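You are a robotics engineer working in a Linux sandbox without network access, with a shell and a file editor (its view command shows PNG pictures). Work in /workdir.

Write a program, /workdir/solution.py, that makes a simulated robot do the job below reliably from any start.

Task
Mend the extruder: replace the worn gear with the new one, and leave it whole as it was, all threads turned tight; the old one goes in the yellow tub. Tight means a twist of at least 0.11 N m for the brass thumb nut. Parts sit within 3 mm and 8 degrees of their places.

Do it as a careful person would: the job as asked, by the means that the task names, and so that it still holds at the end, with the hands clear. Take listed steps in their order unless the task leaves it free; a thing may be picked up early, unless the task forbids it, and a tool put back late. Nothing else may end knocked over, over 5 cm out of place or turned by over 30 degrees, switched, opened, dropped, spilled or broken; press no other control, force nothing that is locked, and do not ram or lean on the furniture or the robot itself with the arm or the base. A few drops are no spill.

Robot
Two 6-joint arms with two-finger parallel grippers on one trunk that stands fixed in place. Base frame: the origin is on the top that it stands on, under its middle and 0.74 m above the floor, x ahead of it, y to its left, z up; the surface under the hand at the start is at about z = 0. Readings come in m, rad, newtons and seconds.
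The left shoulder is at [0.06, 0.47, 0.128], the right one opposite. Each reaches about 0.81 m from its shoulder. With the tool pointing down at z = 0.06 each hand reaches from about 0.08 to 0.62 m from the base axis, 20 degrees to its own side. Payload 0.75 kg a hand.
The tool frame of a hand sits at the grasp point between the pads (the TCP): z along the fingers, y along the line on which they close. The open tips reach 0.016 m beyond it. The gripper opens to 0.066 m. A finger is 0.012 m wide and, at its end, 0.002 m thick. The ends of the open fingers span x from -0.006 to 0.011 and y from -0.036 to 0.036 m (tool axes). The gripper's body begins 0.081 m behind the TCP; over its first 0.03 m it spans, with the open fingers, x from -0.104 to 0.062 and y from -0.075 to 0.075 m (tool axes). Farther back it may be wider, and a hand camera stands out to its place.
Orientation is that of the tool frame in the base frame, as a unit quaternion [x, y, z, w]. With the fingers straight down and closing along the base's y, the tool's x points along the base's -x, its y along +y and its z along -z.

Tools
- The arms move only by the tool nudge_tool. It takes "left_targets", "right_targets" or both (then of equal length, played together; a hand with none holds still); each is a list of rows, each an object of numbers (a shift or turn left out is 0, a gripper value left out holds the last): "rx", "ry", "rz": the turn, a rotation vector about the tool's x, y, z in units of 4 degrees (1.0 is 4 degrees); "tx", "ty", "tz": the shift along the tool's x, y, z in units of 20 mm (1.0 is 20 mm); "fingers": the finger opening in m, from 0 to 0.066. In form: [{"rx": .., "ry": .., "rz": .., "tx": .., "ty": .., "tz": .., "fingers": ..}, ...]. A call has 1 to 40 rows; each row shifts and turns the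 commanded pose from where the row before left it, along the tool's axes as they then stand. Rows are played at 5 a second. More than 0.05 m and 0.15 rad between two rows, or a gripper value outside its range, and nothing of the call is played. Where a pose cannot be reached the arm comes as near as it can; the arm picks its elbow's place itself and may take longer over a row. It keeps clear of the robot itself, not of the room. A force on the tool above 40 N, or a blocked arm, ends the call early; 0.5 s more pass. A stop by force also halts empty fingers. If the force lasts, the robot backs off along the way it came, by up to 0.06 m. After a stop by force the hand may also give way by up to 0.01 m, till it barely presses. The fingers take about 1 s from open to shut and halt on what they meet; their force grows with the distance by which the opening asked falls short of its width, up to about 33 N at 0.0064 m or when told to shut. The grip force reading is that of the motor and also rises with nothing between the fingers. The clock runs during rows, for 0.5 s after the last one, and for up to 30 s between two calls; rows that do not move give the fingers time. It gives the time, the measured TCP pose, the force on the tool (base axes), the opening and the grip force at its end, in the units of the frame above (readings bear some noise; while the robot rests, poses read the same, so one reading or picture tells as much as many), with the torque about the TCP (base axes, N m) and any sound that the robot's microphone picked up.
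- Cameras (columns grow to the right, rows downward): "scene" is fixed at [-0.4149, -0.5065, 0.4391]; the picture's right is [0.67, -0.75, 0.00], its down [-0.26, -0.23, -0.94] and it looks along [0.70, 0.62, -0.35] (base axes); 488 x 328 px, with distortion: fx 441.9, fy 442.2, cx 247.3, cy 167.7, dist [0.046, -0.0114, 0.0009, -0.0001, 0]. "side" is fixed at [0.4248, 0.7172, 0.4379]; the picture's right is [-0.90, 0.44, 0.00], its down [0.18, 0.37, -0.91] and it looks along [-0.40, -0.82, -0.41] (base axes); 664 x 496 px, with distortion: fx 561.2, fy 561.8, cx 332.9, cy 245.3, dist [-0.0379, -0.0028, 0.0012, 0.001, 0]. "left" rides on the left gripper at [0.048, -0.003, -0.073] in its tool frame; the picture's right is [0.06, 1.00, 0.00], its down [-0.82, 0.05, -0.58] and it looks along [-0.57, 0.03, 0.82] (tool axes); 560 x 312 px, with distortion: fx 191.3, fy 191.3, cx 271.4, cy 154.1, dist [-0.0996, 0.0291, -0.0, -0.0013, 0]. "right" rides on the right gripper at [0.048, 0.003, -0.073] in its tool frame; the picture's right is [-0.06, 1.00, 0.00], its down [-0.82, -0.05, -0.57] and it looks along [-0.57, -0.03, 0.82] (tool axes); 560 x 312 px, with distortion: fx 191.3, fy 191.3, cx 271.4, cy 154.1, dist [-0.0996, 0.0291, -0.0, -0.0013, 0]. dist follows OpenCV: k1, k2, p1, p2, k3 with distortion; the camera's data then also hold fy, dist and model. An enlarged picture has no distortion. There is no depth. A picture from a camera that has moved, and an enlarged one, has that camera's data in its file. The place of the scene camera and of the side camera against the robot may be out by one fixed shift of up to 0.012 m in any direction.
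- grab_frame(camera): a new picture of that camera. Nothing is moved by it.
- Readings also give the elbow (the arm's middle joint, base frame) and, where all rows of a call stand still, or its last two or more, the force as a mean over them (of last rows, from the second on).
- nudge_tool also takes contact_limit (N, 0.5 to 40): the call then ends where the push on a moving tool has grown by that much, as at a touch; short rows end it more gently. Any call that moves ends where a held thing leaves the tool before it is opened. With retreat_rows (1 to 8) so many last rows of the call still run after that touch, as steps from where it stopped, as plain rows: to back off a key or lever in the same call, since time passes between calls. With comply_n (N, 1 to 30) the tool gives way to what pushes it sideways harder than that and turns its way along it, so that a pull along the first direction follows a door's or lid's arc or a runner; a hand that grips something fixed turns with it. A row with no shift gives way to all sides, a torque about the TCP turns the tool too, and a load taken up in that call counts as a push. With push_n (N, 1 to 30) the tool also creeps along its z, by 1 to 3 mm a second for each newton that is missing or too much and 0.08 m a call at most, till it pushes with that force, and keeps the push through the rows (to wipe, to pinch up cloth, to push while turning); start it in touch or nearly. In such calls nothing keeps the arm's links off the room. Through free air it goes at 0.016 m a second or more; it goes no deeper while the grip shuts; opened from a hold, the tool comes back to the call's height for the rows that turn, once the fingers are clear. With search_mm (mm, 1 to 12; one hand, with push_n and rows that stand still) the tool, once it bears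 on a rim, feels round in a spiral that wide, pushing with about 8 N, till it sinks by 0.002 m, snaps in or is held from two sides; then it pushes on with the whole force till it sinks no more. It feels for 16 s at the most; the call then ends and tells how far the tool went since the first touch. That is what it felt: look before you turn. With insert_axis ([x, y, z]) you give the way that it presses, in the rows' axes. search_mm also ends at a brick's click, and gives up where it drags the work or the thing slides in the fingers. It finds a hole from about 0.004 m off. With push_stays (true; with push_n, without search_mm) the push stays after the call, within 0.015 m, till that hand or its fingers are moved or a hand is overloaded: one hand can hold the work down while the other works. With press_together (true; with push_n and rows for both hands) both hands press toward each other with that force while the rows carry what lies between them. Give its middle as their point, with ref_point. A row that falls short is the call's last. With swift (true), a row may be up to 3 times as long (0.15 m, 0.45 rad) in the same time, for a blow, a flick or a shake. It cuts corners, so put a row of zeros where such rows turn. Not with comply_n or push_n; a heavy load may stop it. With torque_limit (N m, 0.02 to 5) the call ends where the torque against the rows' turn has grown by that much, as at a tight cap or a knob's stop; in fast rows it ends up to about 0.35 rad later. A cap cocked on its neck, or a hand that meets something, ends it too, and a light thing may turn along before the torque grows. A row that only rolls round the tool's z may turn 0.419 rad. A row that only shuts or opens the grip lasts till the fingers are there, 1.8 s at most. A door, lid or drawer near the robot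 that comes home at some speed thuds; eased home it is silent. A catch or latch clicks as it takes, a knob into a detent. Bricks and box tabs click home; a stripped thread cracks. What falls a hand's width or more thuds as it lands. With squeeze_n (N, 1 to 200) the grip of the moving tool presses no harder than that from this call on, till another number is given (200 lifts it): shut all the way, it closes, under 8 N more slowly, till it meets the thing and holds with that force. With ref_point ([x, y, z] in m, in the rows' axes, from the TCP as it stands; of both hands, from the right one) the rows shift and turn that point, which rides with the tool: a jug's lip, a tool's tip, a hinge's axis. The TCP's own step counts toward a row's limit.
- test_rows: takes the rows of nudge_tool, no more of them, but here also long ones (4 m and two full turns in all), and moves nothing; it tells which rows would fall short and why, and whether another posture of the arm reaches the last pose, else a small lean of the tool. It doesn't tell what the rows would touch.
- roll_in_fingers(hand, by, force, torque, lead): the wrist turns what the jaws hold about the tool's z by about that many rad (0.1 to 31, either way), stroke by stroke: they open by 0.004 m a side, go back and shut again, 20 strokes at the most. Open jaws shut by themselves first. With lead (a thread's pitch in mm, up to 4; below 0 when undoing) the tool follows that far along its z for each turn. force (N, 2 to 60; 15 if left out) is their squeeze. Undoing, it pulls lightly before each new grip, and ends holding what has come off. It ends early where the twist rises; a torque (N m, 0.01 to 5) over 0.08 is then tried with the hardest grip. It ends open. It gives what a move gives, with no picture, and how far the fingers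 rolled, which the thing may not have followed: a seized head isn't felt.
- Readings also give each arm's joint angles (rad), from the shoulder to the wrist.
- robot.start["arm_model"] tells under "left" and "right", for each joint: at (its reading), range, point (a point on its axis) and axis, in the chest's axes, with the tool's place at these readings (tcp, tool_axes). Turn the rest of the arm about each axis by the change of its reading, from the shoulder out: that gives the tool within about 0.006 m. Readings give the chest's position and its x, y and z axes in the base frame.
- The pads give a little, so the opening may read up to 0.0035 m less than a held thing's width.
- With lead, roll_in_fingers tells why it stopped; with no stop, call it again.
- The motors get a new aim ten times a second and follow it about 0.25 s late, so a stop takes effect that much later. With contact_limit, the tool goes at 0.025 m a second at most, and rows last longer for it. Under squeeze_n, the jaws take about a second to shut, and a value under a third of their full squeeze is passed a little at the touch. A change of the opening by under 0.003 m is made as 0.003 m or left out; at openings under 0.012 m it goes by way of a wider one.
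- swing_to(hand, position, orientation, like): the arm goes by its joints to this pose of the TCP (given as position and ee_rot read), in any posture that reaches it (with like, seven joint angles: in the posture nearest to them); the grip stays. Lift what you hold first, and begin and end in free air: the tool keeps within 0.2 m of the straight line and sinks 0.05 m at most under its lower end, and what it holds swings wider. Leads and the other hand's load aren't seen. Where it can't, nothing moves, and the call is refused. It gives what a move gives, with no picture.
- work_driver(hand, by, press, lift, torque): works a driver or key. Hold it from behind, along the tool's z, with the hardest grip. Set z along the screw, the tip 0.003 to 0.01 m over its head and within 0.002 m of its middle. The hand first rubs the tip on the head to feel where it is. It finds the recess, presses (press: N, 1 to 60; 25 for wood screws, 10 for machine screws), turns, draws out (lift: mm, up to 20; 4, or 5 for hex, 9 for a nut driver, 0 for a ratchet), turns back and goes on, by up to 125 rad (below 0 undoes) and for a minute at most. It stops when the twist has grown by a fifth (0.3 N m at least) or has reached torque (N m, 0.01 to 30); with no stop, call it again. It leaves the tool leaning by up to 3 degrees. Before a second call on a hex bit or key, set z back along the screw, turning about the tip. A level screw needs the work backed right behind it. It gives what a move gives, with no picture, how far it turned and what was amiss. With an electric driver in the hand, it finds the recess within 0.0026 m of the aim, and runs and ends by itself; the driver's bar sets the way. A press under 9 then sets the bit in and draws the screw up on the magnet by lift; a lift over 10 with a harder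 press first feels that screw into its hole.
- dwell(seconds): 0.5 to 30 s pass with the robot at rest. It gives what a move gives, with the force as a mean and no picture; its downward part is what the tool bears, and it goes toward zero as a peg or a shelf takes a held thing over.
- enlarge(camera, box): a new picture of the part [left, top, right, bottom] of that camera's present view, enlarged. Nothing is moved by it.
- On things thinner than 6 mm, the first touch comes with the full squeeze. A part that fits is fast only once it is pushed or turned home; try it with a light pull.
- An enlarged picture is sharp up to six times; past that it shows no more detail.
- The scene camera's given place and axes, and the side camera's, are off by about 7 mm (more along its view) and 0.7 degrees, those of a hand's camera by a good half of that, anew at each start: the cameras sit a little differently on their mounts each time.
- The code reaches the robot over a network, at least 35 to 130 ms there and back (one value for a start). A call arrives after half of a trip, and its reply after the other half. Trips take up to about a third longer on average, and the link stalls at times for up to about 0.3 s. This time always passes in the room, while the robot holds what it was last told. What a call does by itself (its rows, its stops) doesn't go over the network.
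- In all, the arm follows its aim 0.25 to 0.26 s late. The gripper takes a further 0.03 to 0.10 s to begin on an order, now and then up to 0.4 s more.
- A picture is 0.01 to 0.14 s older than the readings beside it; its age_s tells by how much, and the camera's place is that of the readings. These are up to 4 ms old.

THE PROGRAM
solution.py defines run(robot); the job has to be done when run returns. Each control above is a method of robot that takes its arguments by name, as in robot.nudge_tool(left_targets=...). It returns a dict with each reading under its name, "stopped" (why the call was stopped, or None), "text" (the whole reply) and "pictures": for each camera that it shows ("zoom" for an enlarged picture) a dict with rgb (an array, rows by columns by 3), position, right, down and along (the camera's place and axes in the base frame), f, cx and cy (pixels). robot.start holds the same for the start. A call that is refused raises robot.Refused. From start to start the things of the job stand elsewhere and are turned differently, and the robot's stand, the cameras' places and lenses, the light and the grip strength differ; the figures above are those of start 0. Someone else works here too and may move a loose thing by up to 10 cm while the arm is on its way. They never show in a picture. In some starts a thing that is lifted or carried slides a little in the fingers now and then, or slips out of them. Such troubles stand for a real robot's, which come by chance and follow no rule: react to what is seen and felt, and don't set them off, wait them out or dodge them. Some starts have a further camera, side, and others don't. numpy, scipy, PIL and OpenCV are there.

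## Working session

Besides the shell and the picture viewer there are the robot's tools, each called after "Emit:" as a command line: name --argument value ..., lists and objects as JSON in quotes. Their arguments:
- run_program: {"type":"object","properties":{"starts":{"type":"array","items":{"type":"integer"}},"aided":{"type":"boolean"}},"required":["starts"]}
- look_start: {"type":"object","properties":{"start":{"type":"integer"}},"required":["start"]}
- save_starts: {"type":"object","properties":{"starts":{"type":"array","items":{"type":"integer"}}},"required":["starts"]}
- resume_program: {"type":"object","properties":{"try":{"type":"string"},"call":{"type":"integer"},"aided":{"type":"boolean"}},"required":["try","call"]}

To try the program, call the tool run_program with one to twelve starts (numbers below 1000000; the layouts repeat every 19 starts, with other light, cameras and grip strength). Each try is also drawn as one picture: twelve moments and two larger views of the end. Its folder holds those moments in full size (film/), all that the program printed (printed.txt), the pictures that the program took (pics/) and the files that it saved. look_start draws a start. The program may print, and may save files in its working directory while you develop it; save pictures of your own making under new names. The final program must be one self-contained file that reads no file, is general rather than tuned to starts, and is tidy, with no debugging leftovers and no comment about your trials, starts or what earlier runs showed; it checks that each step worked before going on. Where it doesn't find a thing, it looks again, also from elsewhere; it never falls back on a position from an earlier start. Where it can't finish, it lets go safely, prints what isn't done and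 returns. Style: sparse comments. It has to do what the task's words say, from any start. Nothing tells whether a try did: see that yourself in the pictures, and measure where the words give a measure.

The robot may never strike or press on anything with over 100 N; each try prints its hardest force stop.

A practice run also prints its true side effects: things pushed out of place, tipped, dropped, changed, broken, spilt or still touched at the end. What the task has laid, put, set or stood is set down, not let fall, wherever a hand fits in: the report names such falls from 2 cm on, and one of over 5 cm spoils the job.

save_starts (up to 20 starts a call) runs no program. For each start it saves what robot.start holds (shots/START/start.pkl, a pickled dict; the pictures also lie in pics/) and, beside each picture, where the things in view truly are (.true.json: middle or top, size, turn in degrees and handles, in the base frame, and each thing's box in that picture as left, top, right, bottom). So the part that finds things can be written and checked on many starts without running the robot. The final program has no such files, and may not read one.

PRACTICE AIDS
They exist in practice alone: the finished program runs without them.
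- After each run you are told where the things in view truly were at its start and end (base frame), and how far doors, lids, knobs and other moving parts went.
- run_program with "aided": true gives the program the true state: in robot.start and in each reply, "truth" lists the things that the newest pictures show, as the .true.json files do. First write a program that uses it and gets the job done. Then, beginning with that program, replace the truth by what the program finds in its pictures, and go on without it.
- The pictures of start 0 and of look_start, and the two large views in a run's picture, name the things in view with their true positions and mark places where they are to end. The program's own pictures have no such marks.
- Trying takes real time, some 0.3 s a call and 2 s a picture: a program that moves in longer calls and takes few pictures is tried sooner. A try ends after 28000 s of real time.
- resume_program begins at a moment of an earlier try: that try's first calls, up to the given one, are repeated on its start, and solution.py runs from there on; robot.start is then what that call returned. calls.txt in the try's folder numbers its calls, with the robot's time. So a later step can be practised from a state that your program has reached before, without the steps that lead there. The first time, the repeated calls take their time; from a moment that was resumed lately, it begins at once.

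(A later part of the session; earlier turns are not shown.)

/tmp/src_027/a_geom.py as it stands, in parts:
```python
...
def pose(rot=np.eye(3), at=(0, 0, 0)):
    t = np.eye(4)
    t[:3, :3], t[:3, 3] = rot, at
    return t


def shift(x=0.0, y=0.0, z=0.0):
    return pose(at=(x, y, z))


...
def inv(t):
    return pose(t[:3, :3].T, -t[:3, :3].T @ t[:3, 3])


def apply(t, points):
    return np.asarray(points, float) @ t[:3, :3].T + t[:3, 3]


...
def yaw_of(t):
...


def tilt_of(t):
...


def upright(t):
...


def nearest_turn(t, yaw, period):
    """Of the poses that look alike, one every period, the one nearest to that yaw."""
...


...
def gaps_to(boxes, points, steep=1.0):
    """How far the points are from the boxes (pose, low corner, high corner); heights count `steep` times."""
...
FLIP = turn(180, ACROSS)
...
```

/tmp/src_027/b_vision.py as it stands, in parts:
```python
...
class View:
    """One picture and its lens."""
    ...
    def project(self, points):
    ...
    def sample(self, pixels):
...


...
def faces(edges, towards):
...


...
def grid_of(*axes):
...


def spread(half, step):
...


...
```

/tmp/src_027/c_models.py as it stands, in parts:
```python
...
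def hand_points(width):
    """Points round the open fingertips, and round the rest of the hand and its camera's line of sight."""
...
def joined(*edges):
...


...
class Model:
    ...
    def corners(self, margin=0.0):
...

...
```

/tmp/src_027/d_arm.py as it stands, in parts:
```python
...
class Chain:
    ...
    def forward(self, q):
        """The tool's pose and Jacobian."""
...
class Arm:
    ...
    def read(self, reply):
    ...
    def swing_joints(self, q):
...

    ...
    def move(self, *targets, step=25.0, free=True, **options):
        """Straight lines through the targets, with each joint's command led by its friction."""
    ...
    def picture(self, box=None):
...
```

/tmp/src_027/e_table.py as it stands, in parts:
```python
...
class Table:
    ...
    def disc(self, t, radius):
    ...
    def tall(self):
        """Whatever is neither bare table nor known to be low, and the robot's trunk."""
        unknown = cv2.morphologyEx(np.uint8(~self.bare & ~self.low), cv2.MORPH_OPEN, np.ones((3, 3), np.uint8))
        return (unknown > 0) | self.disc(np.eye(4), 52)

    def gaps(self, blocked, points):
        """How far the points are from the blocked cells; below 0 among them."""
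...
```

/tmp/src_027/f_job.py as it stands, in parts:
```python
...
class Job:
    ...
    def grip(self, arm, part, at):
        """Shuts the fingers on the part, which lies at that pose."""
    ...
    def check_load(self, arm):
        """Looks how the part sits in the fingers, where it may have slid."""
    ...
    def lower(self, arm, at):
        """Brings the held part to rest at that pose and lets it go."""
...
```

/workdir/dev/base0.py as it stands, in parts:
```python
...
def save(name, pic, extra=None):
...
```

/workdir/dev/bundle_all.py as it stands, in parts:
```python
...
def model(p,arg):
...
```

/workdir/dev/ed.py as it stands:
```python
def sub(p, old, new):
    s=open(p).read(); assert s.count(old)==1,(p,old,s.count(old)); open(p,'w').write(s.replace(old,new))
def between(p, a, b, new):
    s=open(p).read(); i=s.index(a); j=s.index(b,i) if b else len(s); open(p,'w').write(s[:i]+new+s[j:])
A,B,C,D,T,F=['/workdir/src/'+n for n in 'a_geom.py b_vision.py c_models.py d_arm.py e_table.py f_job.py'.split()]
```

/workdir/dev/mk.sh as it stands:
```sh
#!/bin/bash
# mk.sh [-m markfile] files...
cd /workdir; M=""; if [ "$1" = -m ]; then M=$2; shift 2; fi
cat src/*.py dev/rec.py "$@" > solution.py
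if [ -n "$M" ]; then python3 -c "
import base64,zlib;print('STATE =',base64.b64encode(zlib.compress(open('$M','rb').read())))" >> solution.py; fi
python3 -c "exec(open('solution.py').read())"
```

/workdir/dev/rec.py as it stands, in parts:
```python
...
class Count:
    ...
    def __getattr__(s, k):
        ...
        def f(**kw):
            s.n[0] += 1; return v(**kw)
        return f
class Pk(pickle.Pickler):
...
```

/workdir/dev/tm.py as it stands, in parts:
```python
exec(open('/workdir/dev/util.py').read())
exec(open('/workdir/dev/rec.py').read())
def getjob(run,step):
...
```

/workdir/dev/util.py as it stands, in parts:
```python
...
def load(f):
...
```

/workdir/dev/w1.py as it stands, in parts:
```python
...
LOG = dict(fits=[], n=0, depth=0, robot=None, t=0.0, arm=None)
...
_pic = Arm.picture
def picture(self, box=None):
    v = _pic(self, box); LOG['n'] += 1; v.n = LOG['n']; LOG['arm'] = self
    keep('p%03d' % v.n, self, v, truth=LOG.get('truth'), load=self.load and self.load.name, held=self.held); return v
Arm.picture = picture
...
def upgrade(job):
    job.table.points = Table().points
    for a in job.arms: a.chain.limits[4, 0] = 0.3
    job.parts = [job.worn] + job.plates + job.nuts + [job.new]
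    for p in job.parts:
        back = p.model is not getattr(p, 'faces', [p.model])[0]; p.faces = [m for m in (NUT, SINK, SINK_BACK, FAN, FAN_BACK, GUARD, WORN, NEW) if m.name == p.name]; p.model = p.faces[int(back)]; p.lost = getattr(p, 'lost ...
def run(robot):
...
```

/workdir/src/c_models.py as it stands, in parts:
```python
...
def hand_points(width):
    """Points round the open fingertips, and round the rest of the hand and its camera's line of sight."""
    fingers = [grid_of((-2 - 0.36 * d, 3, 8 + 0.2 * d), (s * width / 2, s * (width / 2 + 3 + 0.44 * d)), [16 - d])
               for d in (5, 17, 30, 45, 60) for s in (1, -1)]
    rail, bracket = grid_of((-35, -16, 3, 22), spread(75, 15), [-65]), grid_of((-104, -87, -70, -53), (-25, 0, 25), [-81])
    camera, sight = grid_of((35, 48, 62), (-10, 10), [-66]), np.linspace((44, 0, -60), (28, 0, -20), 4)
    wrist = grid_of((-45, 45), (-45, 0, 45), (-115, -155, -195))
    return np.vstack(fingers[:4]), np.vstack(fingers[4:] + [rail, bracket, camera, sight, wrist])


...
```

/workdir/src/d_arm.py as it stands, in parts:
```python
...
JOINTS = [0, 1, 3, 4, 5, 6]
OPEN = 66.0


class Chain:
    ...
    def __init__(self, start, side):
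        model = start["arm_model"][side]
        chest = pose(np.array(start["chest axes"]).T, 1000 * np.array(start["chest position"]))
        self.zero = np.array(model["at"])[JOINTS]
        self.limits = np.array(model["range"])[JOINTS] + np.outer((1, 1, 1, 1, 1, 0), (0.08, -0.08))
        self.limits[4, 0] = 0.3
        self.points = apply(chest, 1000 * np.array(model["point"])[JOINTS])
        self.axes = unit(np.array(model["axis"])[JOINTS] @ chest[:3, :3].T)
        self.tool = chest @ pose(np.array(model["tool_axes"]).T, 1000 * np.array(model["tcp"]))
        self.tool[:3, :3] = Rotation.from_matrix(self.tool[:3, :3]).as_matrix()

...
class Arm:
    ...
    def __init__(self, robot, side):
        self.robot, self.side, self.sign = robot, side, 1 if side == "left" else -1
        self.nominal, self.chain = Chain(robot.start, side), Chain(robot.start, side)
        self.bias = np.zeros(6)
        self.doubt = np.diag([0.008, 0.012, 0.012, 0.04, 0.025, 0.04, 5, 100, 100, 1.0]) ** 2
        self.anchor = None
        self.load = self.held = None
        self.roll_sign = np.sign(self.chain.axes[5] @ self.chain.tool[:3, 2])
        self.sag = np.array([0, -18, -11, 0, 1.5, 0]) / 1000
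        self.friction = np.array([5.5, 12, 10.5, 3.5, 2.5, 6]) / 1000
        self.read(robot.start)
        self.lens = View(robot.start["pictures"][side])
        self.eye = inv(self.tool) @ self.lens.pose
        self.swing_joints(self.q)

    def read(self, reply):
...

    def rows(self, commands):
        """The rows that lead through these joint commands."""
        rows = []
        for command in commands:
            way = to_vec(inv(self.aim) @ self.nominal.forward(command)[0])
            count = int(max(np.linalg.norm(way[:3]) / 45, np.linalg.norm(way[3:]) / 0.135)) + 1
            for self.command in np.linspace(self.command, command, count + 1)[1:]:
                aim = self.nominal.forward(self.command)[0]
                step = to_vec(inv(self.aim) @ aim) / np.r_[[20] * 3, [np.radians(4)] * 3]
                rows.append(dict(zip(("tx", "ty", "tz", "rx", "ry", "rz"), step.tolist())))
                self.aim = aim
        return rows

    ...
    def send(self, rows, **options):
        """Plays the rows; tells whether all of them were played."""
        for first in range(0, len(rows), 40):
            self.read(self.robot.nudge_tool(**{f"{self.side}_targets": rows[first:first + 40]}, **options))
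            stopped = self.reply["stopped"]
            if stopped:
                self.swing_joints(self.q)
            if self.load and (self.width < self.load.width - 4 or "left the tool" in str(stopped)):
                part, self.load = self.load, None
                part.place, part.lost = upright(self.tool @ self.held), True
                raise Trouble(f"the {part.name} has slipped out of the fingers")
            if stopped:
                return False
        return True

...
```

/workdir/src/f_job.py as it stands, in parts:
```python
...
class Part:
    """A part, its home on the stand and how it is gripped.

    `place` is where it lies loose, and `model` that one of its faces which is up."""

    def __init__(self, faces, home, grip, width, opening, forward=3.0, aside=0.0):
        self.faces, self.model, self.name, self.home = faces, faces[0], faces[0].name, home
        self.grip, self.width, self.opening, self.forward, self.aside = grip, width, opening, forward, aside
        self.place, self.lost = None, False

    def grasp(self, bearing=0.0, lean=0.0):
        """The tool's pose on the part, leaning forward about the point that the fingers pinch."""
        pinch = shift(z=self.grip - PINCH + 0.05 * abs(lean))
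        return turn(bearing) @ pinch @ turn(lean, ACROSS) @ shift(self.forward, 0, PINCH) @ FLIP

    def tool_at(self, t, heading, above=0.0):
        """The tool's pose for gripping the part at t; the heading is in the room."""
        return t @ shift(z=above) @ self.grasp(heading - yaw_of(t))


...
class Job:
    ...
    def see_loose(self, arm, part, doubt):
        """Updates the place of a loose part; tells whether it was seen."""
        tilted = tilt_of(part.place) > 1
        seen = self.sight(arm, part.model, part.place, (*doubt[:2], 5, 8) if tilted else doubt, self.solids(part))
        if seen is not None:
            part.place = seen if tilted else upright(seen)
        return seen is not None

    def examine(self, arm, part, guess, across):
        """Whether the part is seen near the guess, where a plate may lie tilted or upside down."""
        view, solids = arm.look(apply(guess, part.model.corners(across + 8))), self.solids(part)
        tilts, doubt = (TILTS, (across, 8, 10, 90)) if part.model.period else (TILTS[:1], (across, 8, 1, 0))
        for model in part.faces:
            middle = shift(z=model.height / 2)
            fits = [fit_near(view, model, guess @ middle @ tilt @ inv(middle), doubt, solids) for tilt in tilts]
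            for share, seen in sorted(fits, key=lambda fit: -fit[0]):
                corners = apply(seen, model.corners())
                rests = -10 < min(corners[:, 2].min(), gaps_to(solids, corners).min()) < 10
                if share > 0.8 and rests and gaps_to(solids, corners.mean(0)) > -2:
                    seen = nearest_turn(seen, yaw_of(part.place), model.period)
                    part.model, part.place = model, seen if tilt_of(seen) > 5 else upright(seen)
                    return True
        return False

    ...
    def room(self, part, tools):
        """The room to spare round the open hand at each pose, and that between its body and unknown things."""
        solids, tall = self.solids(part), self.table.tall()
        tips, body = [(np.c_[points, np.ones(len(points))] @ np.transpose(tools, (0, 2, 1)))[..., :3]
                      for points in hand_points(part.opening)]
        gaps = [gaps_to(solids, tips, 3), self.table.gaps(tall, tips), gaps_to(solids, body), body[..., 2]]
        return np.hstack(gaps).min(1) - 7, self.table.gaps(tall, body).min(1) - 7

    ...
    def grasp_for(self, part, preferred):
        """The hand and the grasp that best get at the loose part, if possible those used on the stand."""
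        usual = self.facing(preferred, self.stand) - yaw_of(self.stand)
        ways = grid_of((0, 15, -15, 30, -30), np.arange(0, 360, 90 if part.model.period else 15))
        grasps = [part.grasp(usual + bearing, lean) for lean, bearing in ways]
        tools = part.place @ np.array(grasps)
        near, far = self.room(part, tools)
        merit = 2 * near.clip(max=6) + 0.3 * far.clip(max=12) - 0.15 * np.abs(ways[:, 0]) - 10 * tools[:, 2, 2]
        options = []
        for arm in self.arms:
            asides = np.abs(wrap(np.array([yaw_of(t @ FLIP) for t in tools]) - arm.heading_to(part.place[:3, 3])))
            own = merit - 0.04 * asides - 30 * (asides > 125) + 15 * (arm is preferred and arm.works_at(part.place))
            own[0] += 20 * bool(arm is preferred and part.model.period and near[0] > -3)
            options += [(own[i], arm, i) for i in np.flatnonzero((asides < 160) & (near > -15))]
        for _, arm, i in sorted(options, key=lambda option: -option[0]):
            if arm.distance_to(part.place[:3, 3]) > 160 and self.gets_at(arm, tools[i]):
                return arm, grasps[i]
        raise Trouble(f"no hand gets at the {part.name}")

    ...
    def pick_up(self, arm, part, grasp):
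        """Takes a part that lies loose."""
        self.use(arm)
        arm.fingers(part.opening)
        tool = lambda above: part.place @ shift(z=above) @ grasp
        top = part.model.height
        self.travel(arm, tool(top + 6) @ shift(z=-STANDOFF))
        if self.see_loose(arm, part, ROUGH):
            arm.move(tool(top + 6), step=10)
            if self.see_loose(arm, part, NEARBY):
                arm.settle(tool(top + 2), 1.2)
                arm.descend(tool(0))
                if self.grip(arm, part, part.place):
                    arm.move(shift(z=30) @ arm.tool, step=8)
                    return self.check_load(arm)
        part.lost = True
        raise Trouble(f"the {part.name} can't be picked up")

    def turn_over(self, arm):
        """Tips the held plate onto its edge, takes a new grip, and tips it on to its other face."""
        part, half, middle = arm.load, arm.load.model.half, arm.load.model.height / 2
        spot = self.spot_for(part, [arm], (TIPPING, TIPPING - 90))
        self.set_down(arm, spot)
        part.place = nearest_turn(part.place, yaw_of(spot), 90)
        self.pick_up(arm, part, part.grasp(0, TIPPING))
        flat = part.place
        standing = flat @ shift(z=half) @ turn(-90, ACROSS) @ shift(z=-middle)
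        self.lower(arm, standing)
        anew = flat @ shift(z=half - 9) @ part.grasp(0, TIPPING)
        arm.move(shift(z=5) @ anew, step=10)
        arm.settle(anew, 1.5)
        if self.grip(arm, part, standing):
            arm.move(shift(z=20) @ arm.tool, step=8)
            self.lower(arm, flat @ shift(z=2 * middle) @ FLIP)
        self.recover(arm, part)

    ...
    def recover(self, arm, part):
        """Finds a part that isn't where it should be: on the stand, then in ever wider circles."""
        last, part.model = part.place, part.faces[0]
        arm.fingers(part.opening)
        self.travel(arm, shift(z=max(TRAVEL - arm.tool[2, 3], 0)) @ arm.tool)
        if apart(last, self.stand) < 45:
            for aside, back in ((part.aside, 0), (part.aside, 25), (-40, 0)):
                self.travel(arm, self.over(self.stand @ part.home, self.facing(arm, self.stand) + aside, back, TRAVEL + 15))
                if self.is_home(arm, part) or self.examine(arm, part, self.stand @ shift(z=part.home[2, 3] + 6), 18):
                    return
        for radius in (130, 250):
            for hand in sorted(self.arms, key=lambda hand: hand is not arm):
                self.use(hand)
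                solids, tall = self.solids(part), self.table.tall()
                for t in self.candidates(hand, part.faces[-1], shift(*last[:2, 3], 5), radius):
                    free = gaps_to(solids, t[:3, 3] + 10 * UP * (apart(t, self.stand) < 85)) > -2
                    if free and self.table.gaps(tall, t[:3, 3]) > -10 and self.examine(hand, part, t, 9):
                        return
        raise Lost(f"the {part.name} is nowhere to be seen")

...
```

```bash
cd /workdir && python3 - <<'EOF'
exec(open('/workdir/dev/ed.py').read())
open(B,'a').write('''

def is_plain(view, model, t):
    """Whether the middle of the model's top is all of one tone in the picture."""
    points = apply(inv(view.pose) @ t, grid_of(spread(12, 1), spread(12, 1), [model.height]))
    tones = view.sample(view.project(points)[None]).sum(-1)
    return np.ptp(np.percentile(tones, (5, 95))) < 0.3 * np.median(view.smooth.sum(-1))
''')
sub(F,'''                if share > 0.8 and rests and gaps_to(solids, corners.mean(0)) > -2:
                    seen = nearest_turn(seen, yaw_of(part.place), model.period)
                    part.model, part.place = model, seen if tilt_of(seen) > 5 else upright(seen)
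                    return True
''','''                fits_face = share > 0.8 and (model is part.faces[0] or is_plain(view, model, seen))
                if fits_face and rests and gaps_to(solids, corners.mean(0)) > -2:
                    part.model = model
                    part.place = nearest_turn(seen if model.period else upright(seen), yaw_of(part.place), model.period)
                    return True
''')
sub(F,"tilted = tilt_of(part.place) > 1\n","tilted = tilt_of(part.place) > 0.01\n")
# 3
sub(F,"        self.place, self.lost = None, False\n","        self.place, self.lost, self.failed = None, False, []\n")
sub(F,'''    `place` is where it lies loose, and `model` that one of its faces which is up."""''','''    `place` is where it lies loose, `model` that one of its faces which is up, `failed` the grips that missed it."""''')
sub(F,'''        merit = 2 * near.clip(max=6) + 0.3 * far.clip(max=12) - 0.15 * np.abs(ways[:, 0]) - 10 * tools[:, 2, 2]
''','''        merit = 5 * near.clip(max=0) + 1.5 * near.clip(0, 6) + 0.3 * far.clip(max=12)
        merit -= 0.15 * np.abs(ways[:, 0]) + 10 * tools[:, 2, 2]
        for tool in part.failed:
            merit -= 25 * (np.abs(tools - tool)[:, :3, :3].max((1, 2)) < 0.35)
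''')
sub(F,'''                if self.grip(arm, part, part.place):
                    arm.move(shift(z=30) @ arm.tool, step=8)
                    return self.check_load(arm)
        part.lost = True
''','''                if self.grip(arm, part, part.place):
                    part.failed = []
                    arm.move(shift(z=30) @ arm.tool, step=8)
                    return self.check_load(arm)
            part.failed.append(tool(0))
        part.lost = True
''')
# 4
sub(F,'''        gaps = [gaps_to(solids, tips, 3), self.table.gaps(tall, tips), gaps_to(solids, body), body[..., 2]]
''','''        gaps = [gaps_to(solids, tips, 3), self.table.gaps(tall, tips), gaps_to(solids, body), body[..., 2],
                np.linalg.norm(body[..., :2], axis=-1) - TRUNK]
''')
sub(T,"self.disc(np.eye(4), 52)","self.disc(np.eye(4), TRUNK)")
sub(D,"OPEN = 66.0\n","OPEN, TRUNK = 66.0, 52.0\n")
# 5
sub(D,'''            if stopped:
                self.swing_joints(self.q)
''','''            if stopped:
                self.hold_here()
''')
sub(D,'''    def rows(self, commands):''','''    def hold_here(self):
        """Makes the pose that the arm has the commanded one."""
        try:
            self.swing_joints(self.q)
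        except self.robot.Refused:
            self.command, self.aim = self.q, self.nominal.forward(self.q)[0]

    def rows(self, commands):''')
sub(D,'''        self.eye = inv(self.tool) @ self.lens.pose
        self.swing_joints(self.q)
''','''        self.eye = inv(self.tool) @ self.lens.pose
        self.hold_here()
''')
# 6
sub(D,"self.limits[4, 0] = 0.3","self.limits[4, 0] = 0.5")
sub(F,"self.lower(arm, flat @ shift(z=2 * middle) @ FLIP)","self.lower(arm, flat @ shift(z=2 * middle + 4) @ FLIP)")
sub(F,"for radius in (130, 250):","for radius in (130, 320):")
EOF
grep -n "swing_joints" src/*.py; ls runs | tail -14; ls runs/027_start4 | grep -v '^[pme][0-9]' | head -30; ls runs/027_start4/film
```

```text
src/d_arm.py:120:    def swing_joints(self, q):
src/d_arm.py:130:            self.swing_joints(self.q)
026_start79
026_start80
026_start81
026_start82
026_start83
026_start84
027_start0
027_start1
027_start2
027_start3
027_start4
027_start5
027_start6
027_start7
calls.txt
film
film.png
mark_0_2.bin
mark_1_49.bin
mark_2_110.bin
mark_3_169.bin
mark_4_241.bin
mark_5_290.bin
mark_6_354.bin
mark_7_471.bin
pics
printed.txt
solution.py
00_0s.png
01_37s.png
02_71s.png
03_109s.png
04_162s.png
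05_231s.png
06_322s.png
07_446s.png
08_626s.png
09_748s.png
10_880s.png
11_993s.png
```

```bash
cd /workdir && cat > dev/tb.py <<'EOF'
import json,glob
exec(''.join(open(f).read() for f in sorted(glob.glob('/workdir/src/*.py'))))
from PIL import Image
out=[]
for cam in ('scene','side'):
    j=json.load(open(f'start0/pics/000_{cam}.json')); rgb=np.array(Image.open(f'start0/pics/000_{cam}.png').convert('RGB'))
    j['rgb']=rgb; v=View(j); k=3 if cam=='scene' else 2.2
    im=cv2.resize(rgb,None,fx=k,fy=k,interpolation=cv2.INTER_CUBIC)
    for p,q in (([0.3183, 0.1531, 0.2387],[0.003, 1.0, 0.009, -0.007]),([0.3342, -0.1086, 0.2387],[-0.005, 1.0, -0.009, -0.006])):
        t=pose(Rotation.from_quat(q).as_matrix(),1000*np.array(p))
        for pts,c in zip(hand_points(66),((255,0,0),(0,255,0))):
            for u in v.project(apply(inv(v.pose)@t,pts)): cv2.circle(im,tuple(((u+.5)*k).round().astype(int)),2,c,-1)
    out.append(im)
Image.fromarray(np.vstack([out[0][:600,400:1400],out[1][:600,200:1200]])).save('pics/m.png')
EOF
python3 dev/tb.py
```

```text
(no output)
```

View /workdir/pics/m.png

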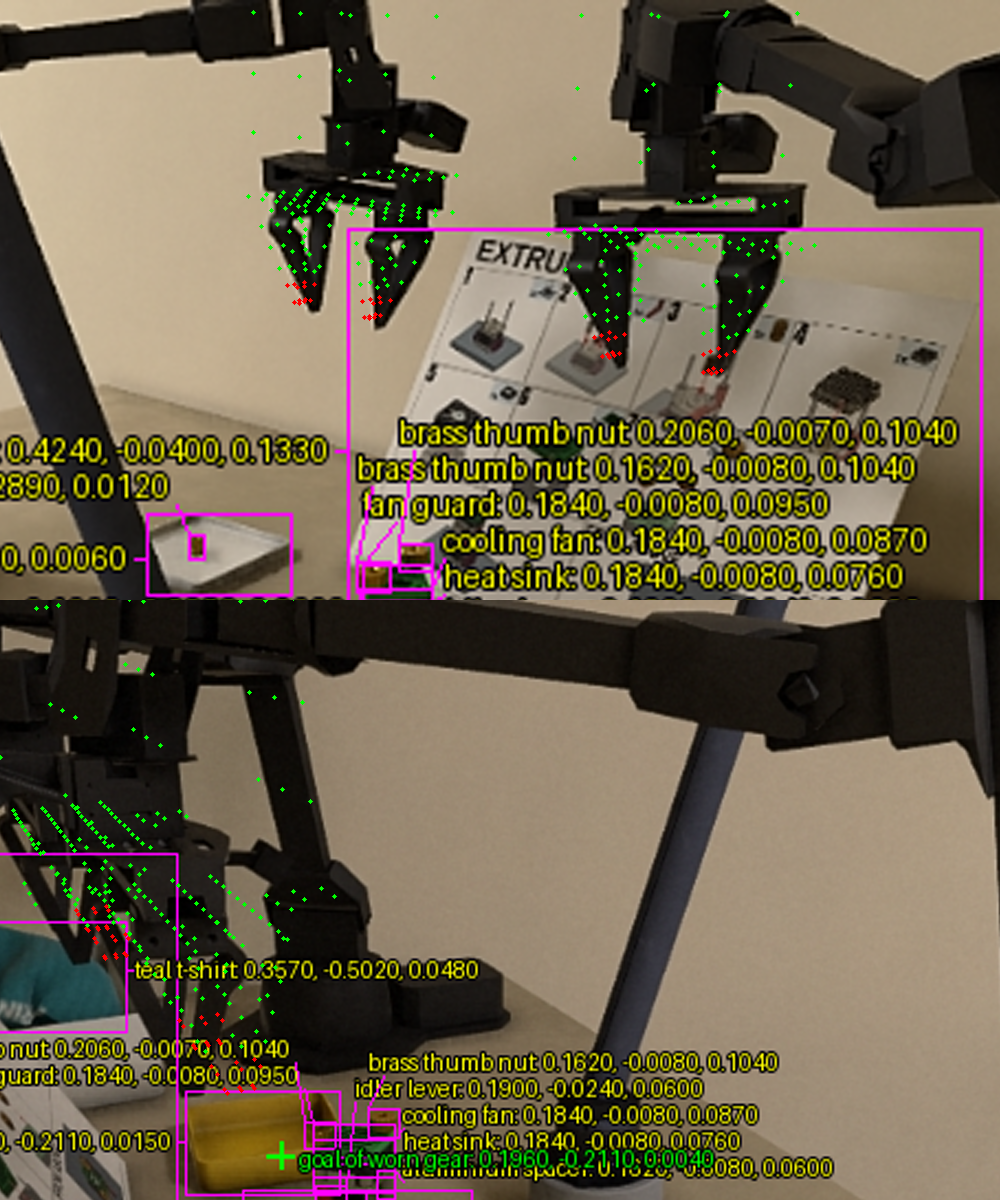

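```bash
cd /workdir && python3 - <<'EOF'
exec(open('/workdir/dev/ed.py').read())
sub(C,'''    rail, bracket = grid_of((-35, -16, 3, 22), spread(75, 15), [-65]), grid_of((-104, -87, -70, -53), (-25, 0, 25), [-81])
''','''    rail = grid_of((-35, -16, 3, 22), spread(75, 15), [-65])
    bracket = joined(grid_of((-104, -87, -70, -53), (-25, 0, 25), [-85]), grid_of([-112], (-28, 0, 28), (-105, -125, -145)))
''')
sub(D,'''    def swing_joints(self, q):
        self.command = q + self.sag
        self.aim = self.nominal.forward(self.command)[0]
        like = np.insert(q, 2, 0).tolist()
        self.read(self.robot.swing_to(hand=self.side, position=(self.aim[:3, 3] / 1000).tolist(), like=like,
                                      orientation=Rotation.from_matrix(self.aim[:3, :3]).as_quat().tolist()))

    def hold_here(self):
        """Makes the pose that the arm has the commanded one."""
        try:
            self.swing_joints(self.q)
        except self.robot.Refused:
            self.command, self.aim = self.q, self.nominal.forward(self.q)[0]
''','''    def hold_here(self):
        """Makes the pose that the arm has the commanded one."""
        self.command = self.q + self.sag
        self.aim = self.nominal.forward(self.command)[0]
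        like = np.insert(self.q, 2, 0).tolist()
        try:
            self.read(self.robot.swing_to(hand=self.side, position=(self.aim[:3, 3] / 1000).tolist(), like=like,
                                          orientation=Rotation.from_matrix(self.aim[:3, :3]).as_quat().tolist()))
        except self.robot.Refused:
            self.command, self.aim = self.q, self.nominal.forward(self.q)[0]
''')
s=open('dev/w1.py').read()
s=s.replace('''def picture(self, box=None):
    v = _pic(self, box);''','''def picture(self, box=None):
    if LOG['robot'].n[0] > LOG.get('cap', 1500): raise RuntimeError('call cap')
    v = _pic(self, box);''')
open('dev/w1.py','w').write(s)
s=open('dev/rec.py').read()
s=s.replace('''            s.n[0] += 1; return v(**kw)
''','''            s.n[0] += 1; r = v(**kw)
            if r.get('truth') and 'LOG' in globals(): LOG['truth'] = r['truth']
            return r
''')
open('dev/rec.py','w').write(s)
EOF
cat dev/cap.py; time python3 dev/cap.py 2>&1 | tail -22
```

```text
__name__='cap'
exec(open('/workdir/dev/tm.py').read().split("if __name__")[0])
seen=set(); ims=[]
for run in sorted(glob.glob('/workdir/runs/02[134]_*'))[::-1]:
    if int(run.split('start')[1])%19 in seen: continue
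    seen.add(int(run.split('start')[1])%19)
    run=os.path.basename(run); job=getjob(run,1); arm=job.nearest(job.stand); out=[]; t0=time.time()
    for a in job.arms: a.chain.limits[4,0]=0.3
    for p in job.parts: p.faces=[p.model]
    if job.relay is not None: job.relay=None; job.relay=job.spot_for(job.new,job.arms)
    gs=[]
    try:
        for p in job.nuts+job.plates[::-1]:
            job.mounted.remove(p); t=job.spot_for(p,[arm]); f,b=job.room(p,[t@p.grasp()]); p.place=t@turn(job.facing(arm,job.stand)-yaw_of(job.stand))
            out.append('%d/%d/%d/%d'%(apart(t,job.stand),f[0],b[0],wrap(yaw_of(t)-arm.heading_to(t[:3,3]))))
            a,g=job.grasp_for(p,arm); gs.append('%s%d/%d'%('' if a is arm else '!',wrap(yaw_of(p.place@g@FLIP)-yaw_of(t)),tilt_of(g@FLIP)))
    except Trouble as e: out.append(str(e))
    a,g=job.grasp_for(job.new,arm); gs.append('%s%d/%d'%(a.side[0],wrap(yaw_of(job.new.place@g@FLIP)-a.heading_to(job.new.place[:3,3])),tilt_of(g@FLIP)))
    t1=time.time(); ex=[]
    for a in job.arms:
        try: t=job.spot_for(job.plates[0],[a],(41,-49)); ex.append(t); gs.append('T%s%d/%d'%(a.side[0],apart(t,job.stand),wrap(yaw_of(t)-a.heading_to(t[:3,3]))))
        except Trouble: gs.append('T-')
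    print(run[9:],arm.side[0],' '.join(out),'|',' '.join(gs),'%.0f %.0fs'%(t1-t0,time.time()-t1),flush=True)
    ims.append(drawmap(job,ex))
cv2.imwrite('/workdir/pics/m.png',grid(ims[:4],2))
Traceback (most recent call last):
  File "/workdir/dev/cap.py", line 16, in <module>
    a,g=job.grasp_for(p,arm); gs.append('%s%d/%d'%('' if a is arm else '!',wrap(yaw_of(p.place@g@FLIP)-yaw_of(t)),tilt_of(g@FLIP)))
        ~~~~~~~~~~~~~^^^^^^^
  File "/workdir/src/f_job.py", line 268, in grasp_for
    for tool in part.failed:
                ^^^^^^^^^^^
AttributeError: 'Nut' object has no attribute 'failed'
real	0m1.297s
user	0m1.316s
sys	0m0.156s
```

```bash
cd /workdir && sed -i 's/for a in job.arms: a.chain.limits\[4,0\]=0.3/for a in job.arms: a.chain.limits[4,0]=0.5/; s/for p in job.parts: p.faces=\[p.model\]/for p in job.parts: p.faces=[p.model]; p.failed=[]/' dev/cap.py && sed -i "s/a.chain.limits\[4, 0\] = 0.3/a.chain.limits[4, 0] = 0.5/; s/p.lost = getattr(p, 'lost', False)/p.lost = getattr(p, 'lost', False); p.failed = []/" dev/w1.py && time python3 dev/cap.py 2>&1 | tail -22
```

```text
74 r 101/12/29/30 113/15/38/0 145/11/14/-90 154/12/14/-90 165/8/14/30 | -15/0 0/0 0/0 0/0 0/0 l-6/0 Tl159/-60 Tr292/-30 4 5s
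73 l 118/13/40/0 117/15/17/-30 120/12/28/-60 160/14/45/0 97/4/33/30 | 0/0 30/0 0/0 0/0 0/0 l5/0 Tl228/90 Tr280/-30 6 5s
72 l 100/12/8/0 116/12/28/0 119/12/21/0 112/13/24/-60 148/9/43/0 | 0/0 0/0 0/0 0/0 0/0 l1/0 Tl220/90 Tr227/-30 7 6s
71 l 104/12/68/30 106/10/29/0 128/12/13/0 136/12/10/0 110/8/28/60 | 0/0 0/0 0/0 0/0 0/0 l2/0 Tl297/90 Tr181/-60 6 5s
70 l 97/12/30/30 111/12/51/0 117/12/13/-30 140/18/68/0 123/9/43/-59 | 0/0 0/0 0/0 0/0 0/0 l-4/0 Tl333/30 Tr219/60 5 5s
69 r 109/12/62/0 109/11/28/-30 116/12/10/0 116/14/19/30 126/13/54/0 | 0/0 30/0 0/0 0/0 0/0 l1/0 Tl207/60 Tr147/60 5 6s
68 r 113/12/48/0 120/11/48/0 130/11/18/0 113/11/52/-30 125/11/13/-90 | 0/0 0/0 0/0 0/0 0/0 l1/0 Tl158/60 Tr193/-30 5 6s
67 l 103/9/28/0 108/12/93/0 107/10/13/30 115/13/19/30 115/13/68/-30 | 0/0 0/0 0/0 0/0 0/0 l6/0 Tl149/-60 Tr181/-60 7 6s
65 r 109/16/13/0 137/12/38/0 124/13/17/60 170/20/18/-30 85/1/14/30 | 0/0 0/0 0/0 0/0 0/0 l6/0 Tl237/90 Tr327/-30 3 5s
63 l 118/11/18/0 123/11/8/0 171/14/18/-90 171/10/14/90 100/3/14/90 | 0/0 15/0 0/0 0/0 0/0 l-2/0 Tl251/30 Tr237/-30 7 6s
60 r 105/9/96/0 112/12/117/30 129/9/33/0 128/9/62/30 158/11/124/0 | 0/0 0/0 0/0 0/0 0/0 l0/0 Tl213/60 Tr187/60 5 6s
66 l 110/10/34/-30 148/12/13/-90 201/11/25/60 225/14/10/-90 264/9/24/30 | 0/0 90/0 0/0 0/0 0/0 l-6/0 Tl312/-60 Tr386/-60 5 4s
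64 l 117/12/13/0 107/11/78/0 118/10/8/0 108/7/80/30 125/8/8/0 | 0/0 0/0 0/0 0/0 0/0 l-7/0 Tl294/90 Tr243/-30 7 6s
62 r 101/11/23/30 114/10/17/-30 137/12/36/0 163/14/17/0 109/3/38/30 | -15/0 45/0 0/0 0/0 0/0 l0/0 Tl298/-60 Tr212/-30 5 5s
61 r 118/15/24/0 121/9/24/0 126/12/13/30 150/11/43/0 104/7/13/90 | 0/0 0/0 0/0 0/0 0/0 l6/0 Tl149/-60 Tr342/-30 5 6s
59 r 99/11/23/30 110/14/69/0 120/17/18/0 127/9/10/-60 159/10/10/0 | 0/0 0/0 0/0 0/0 0/0 l3/0 Tl362/-60 Tr170/90 5 6s
58 r 100/10/125/0 100/12/53/-30 118/9/143/0 129/10/110/0 117/9/21/-60 | 0/0 0/0 0/0 0/0 0/0 l2/0 Tl178/60 Tr159/60 6 7s
57 r 110/10/8/0 118/9/21/-90 172/9/18/-60 104/5/18/90 242/10/10/30 | 0/0 104/0 0/0 0/0 0/0 l-3/0 Tl153/30 Tr295/-60 3 5s
56 l 113/13/48/0 113/11/18/0 124/11/28/-30 128/9/29/60 175/9/40/-30 | 0/0 0/0 0/0 0/0 0/0 l-6/0 Tl301/-90 Tr310/-30 6 5s
real	3m25.628s
user	3m21.723s
sys	0m4.059s
```

```bash
cd /workdir && dev/mk.sh dev/w1.py dev/drop2.py
```

```text
(no output)
```

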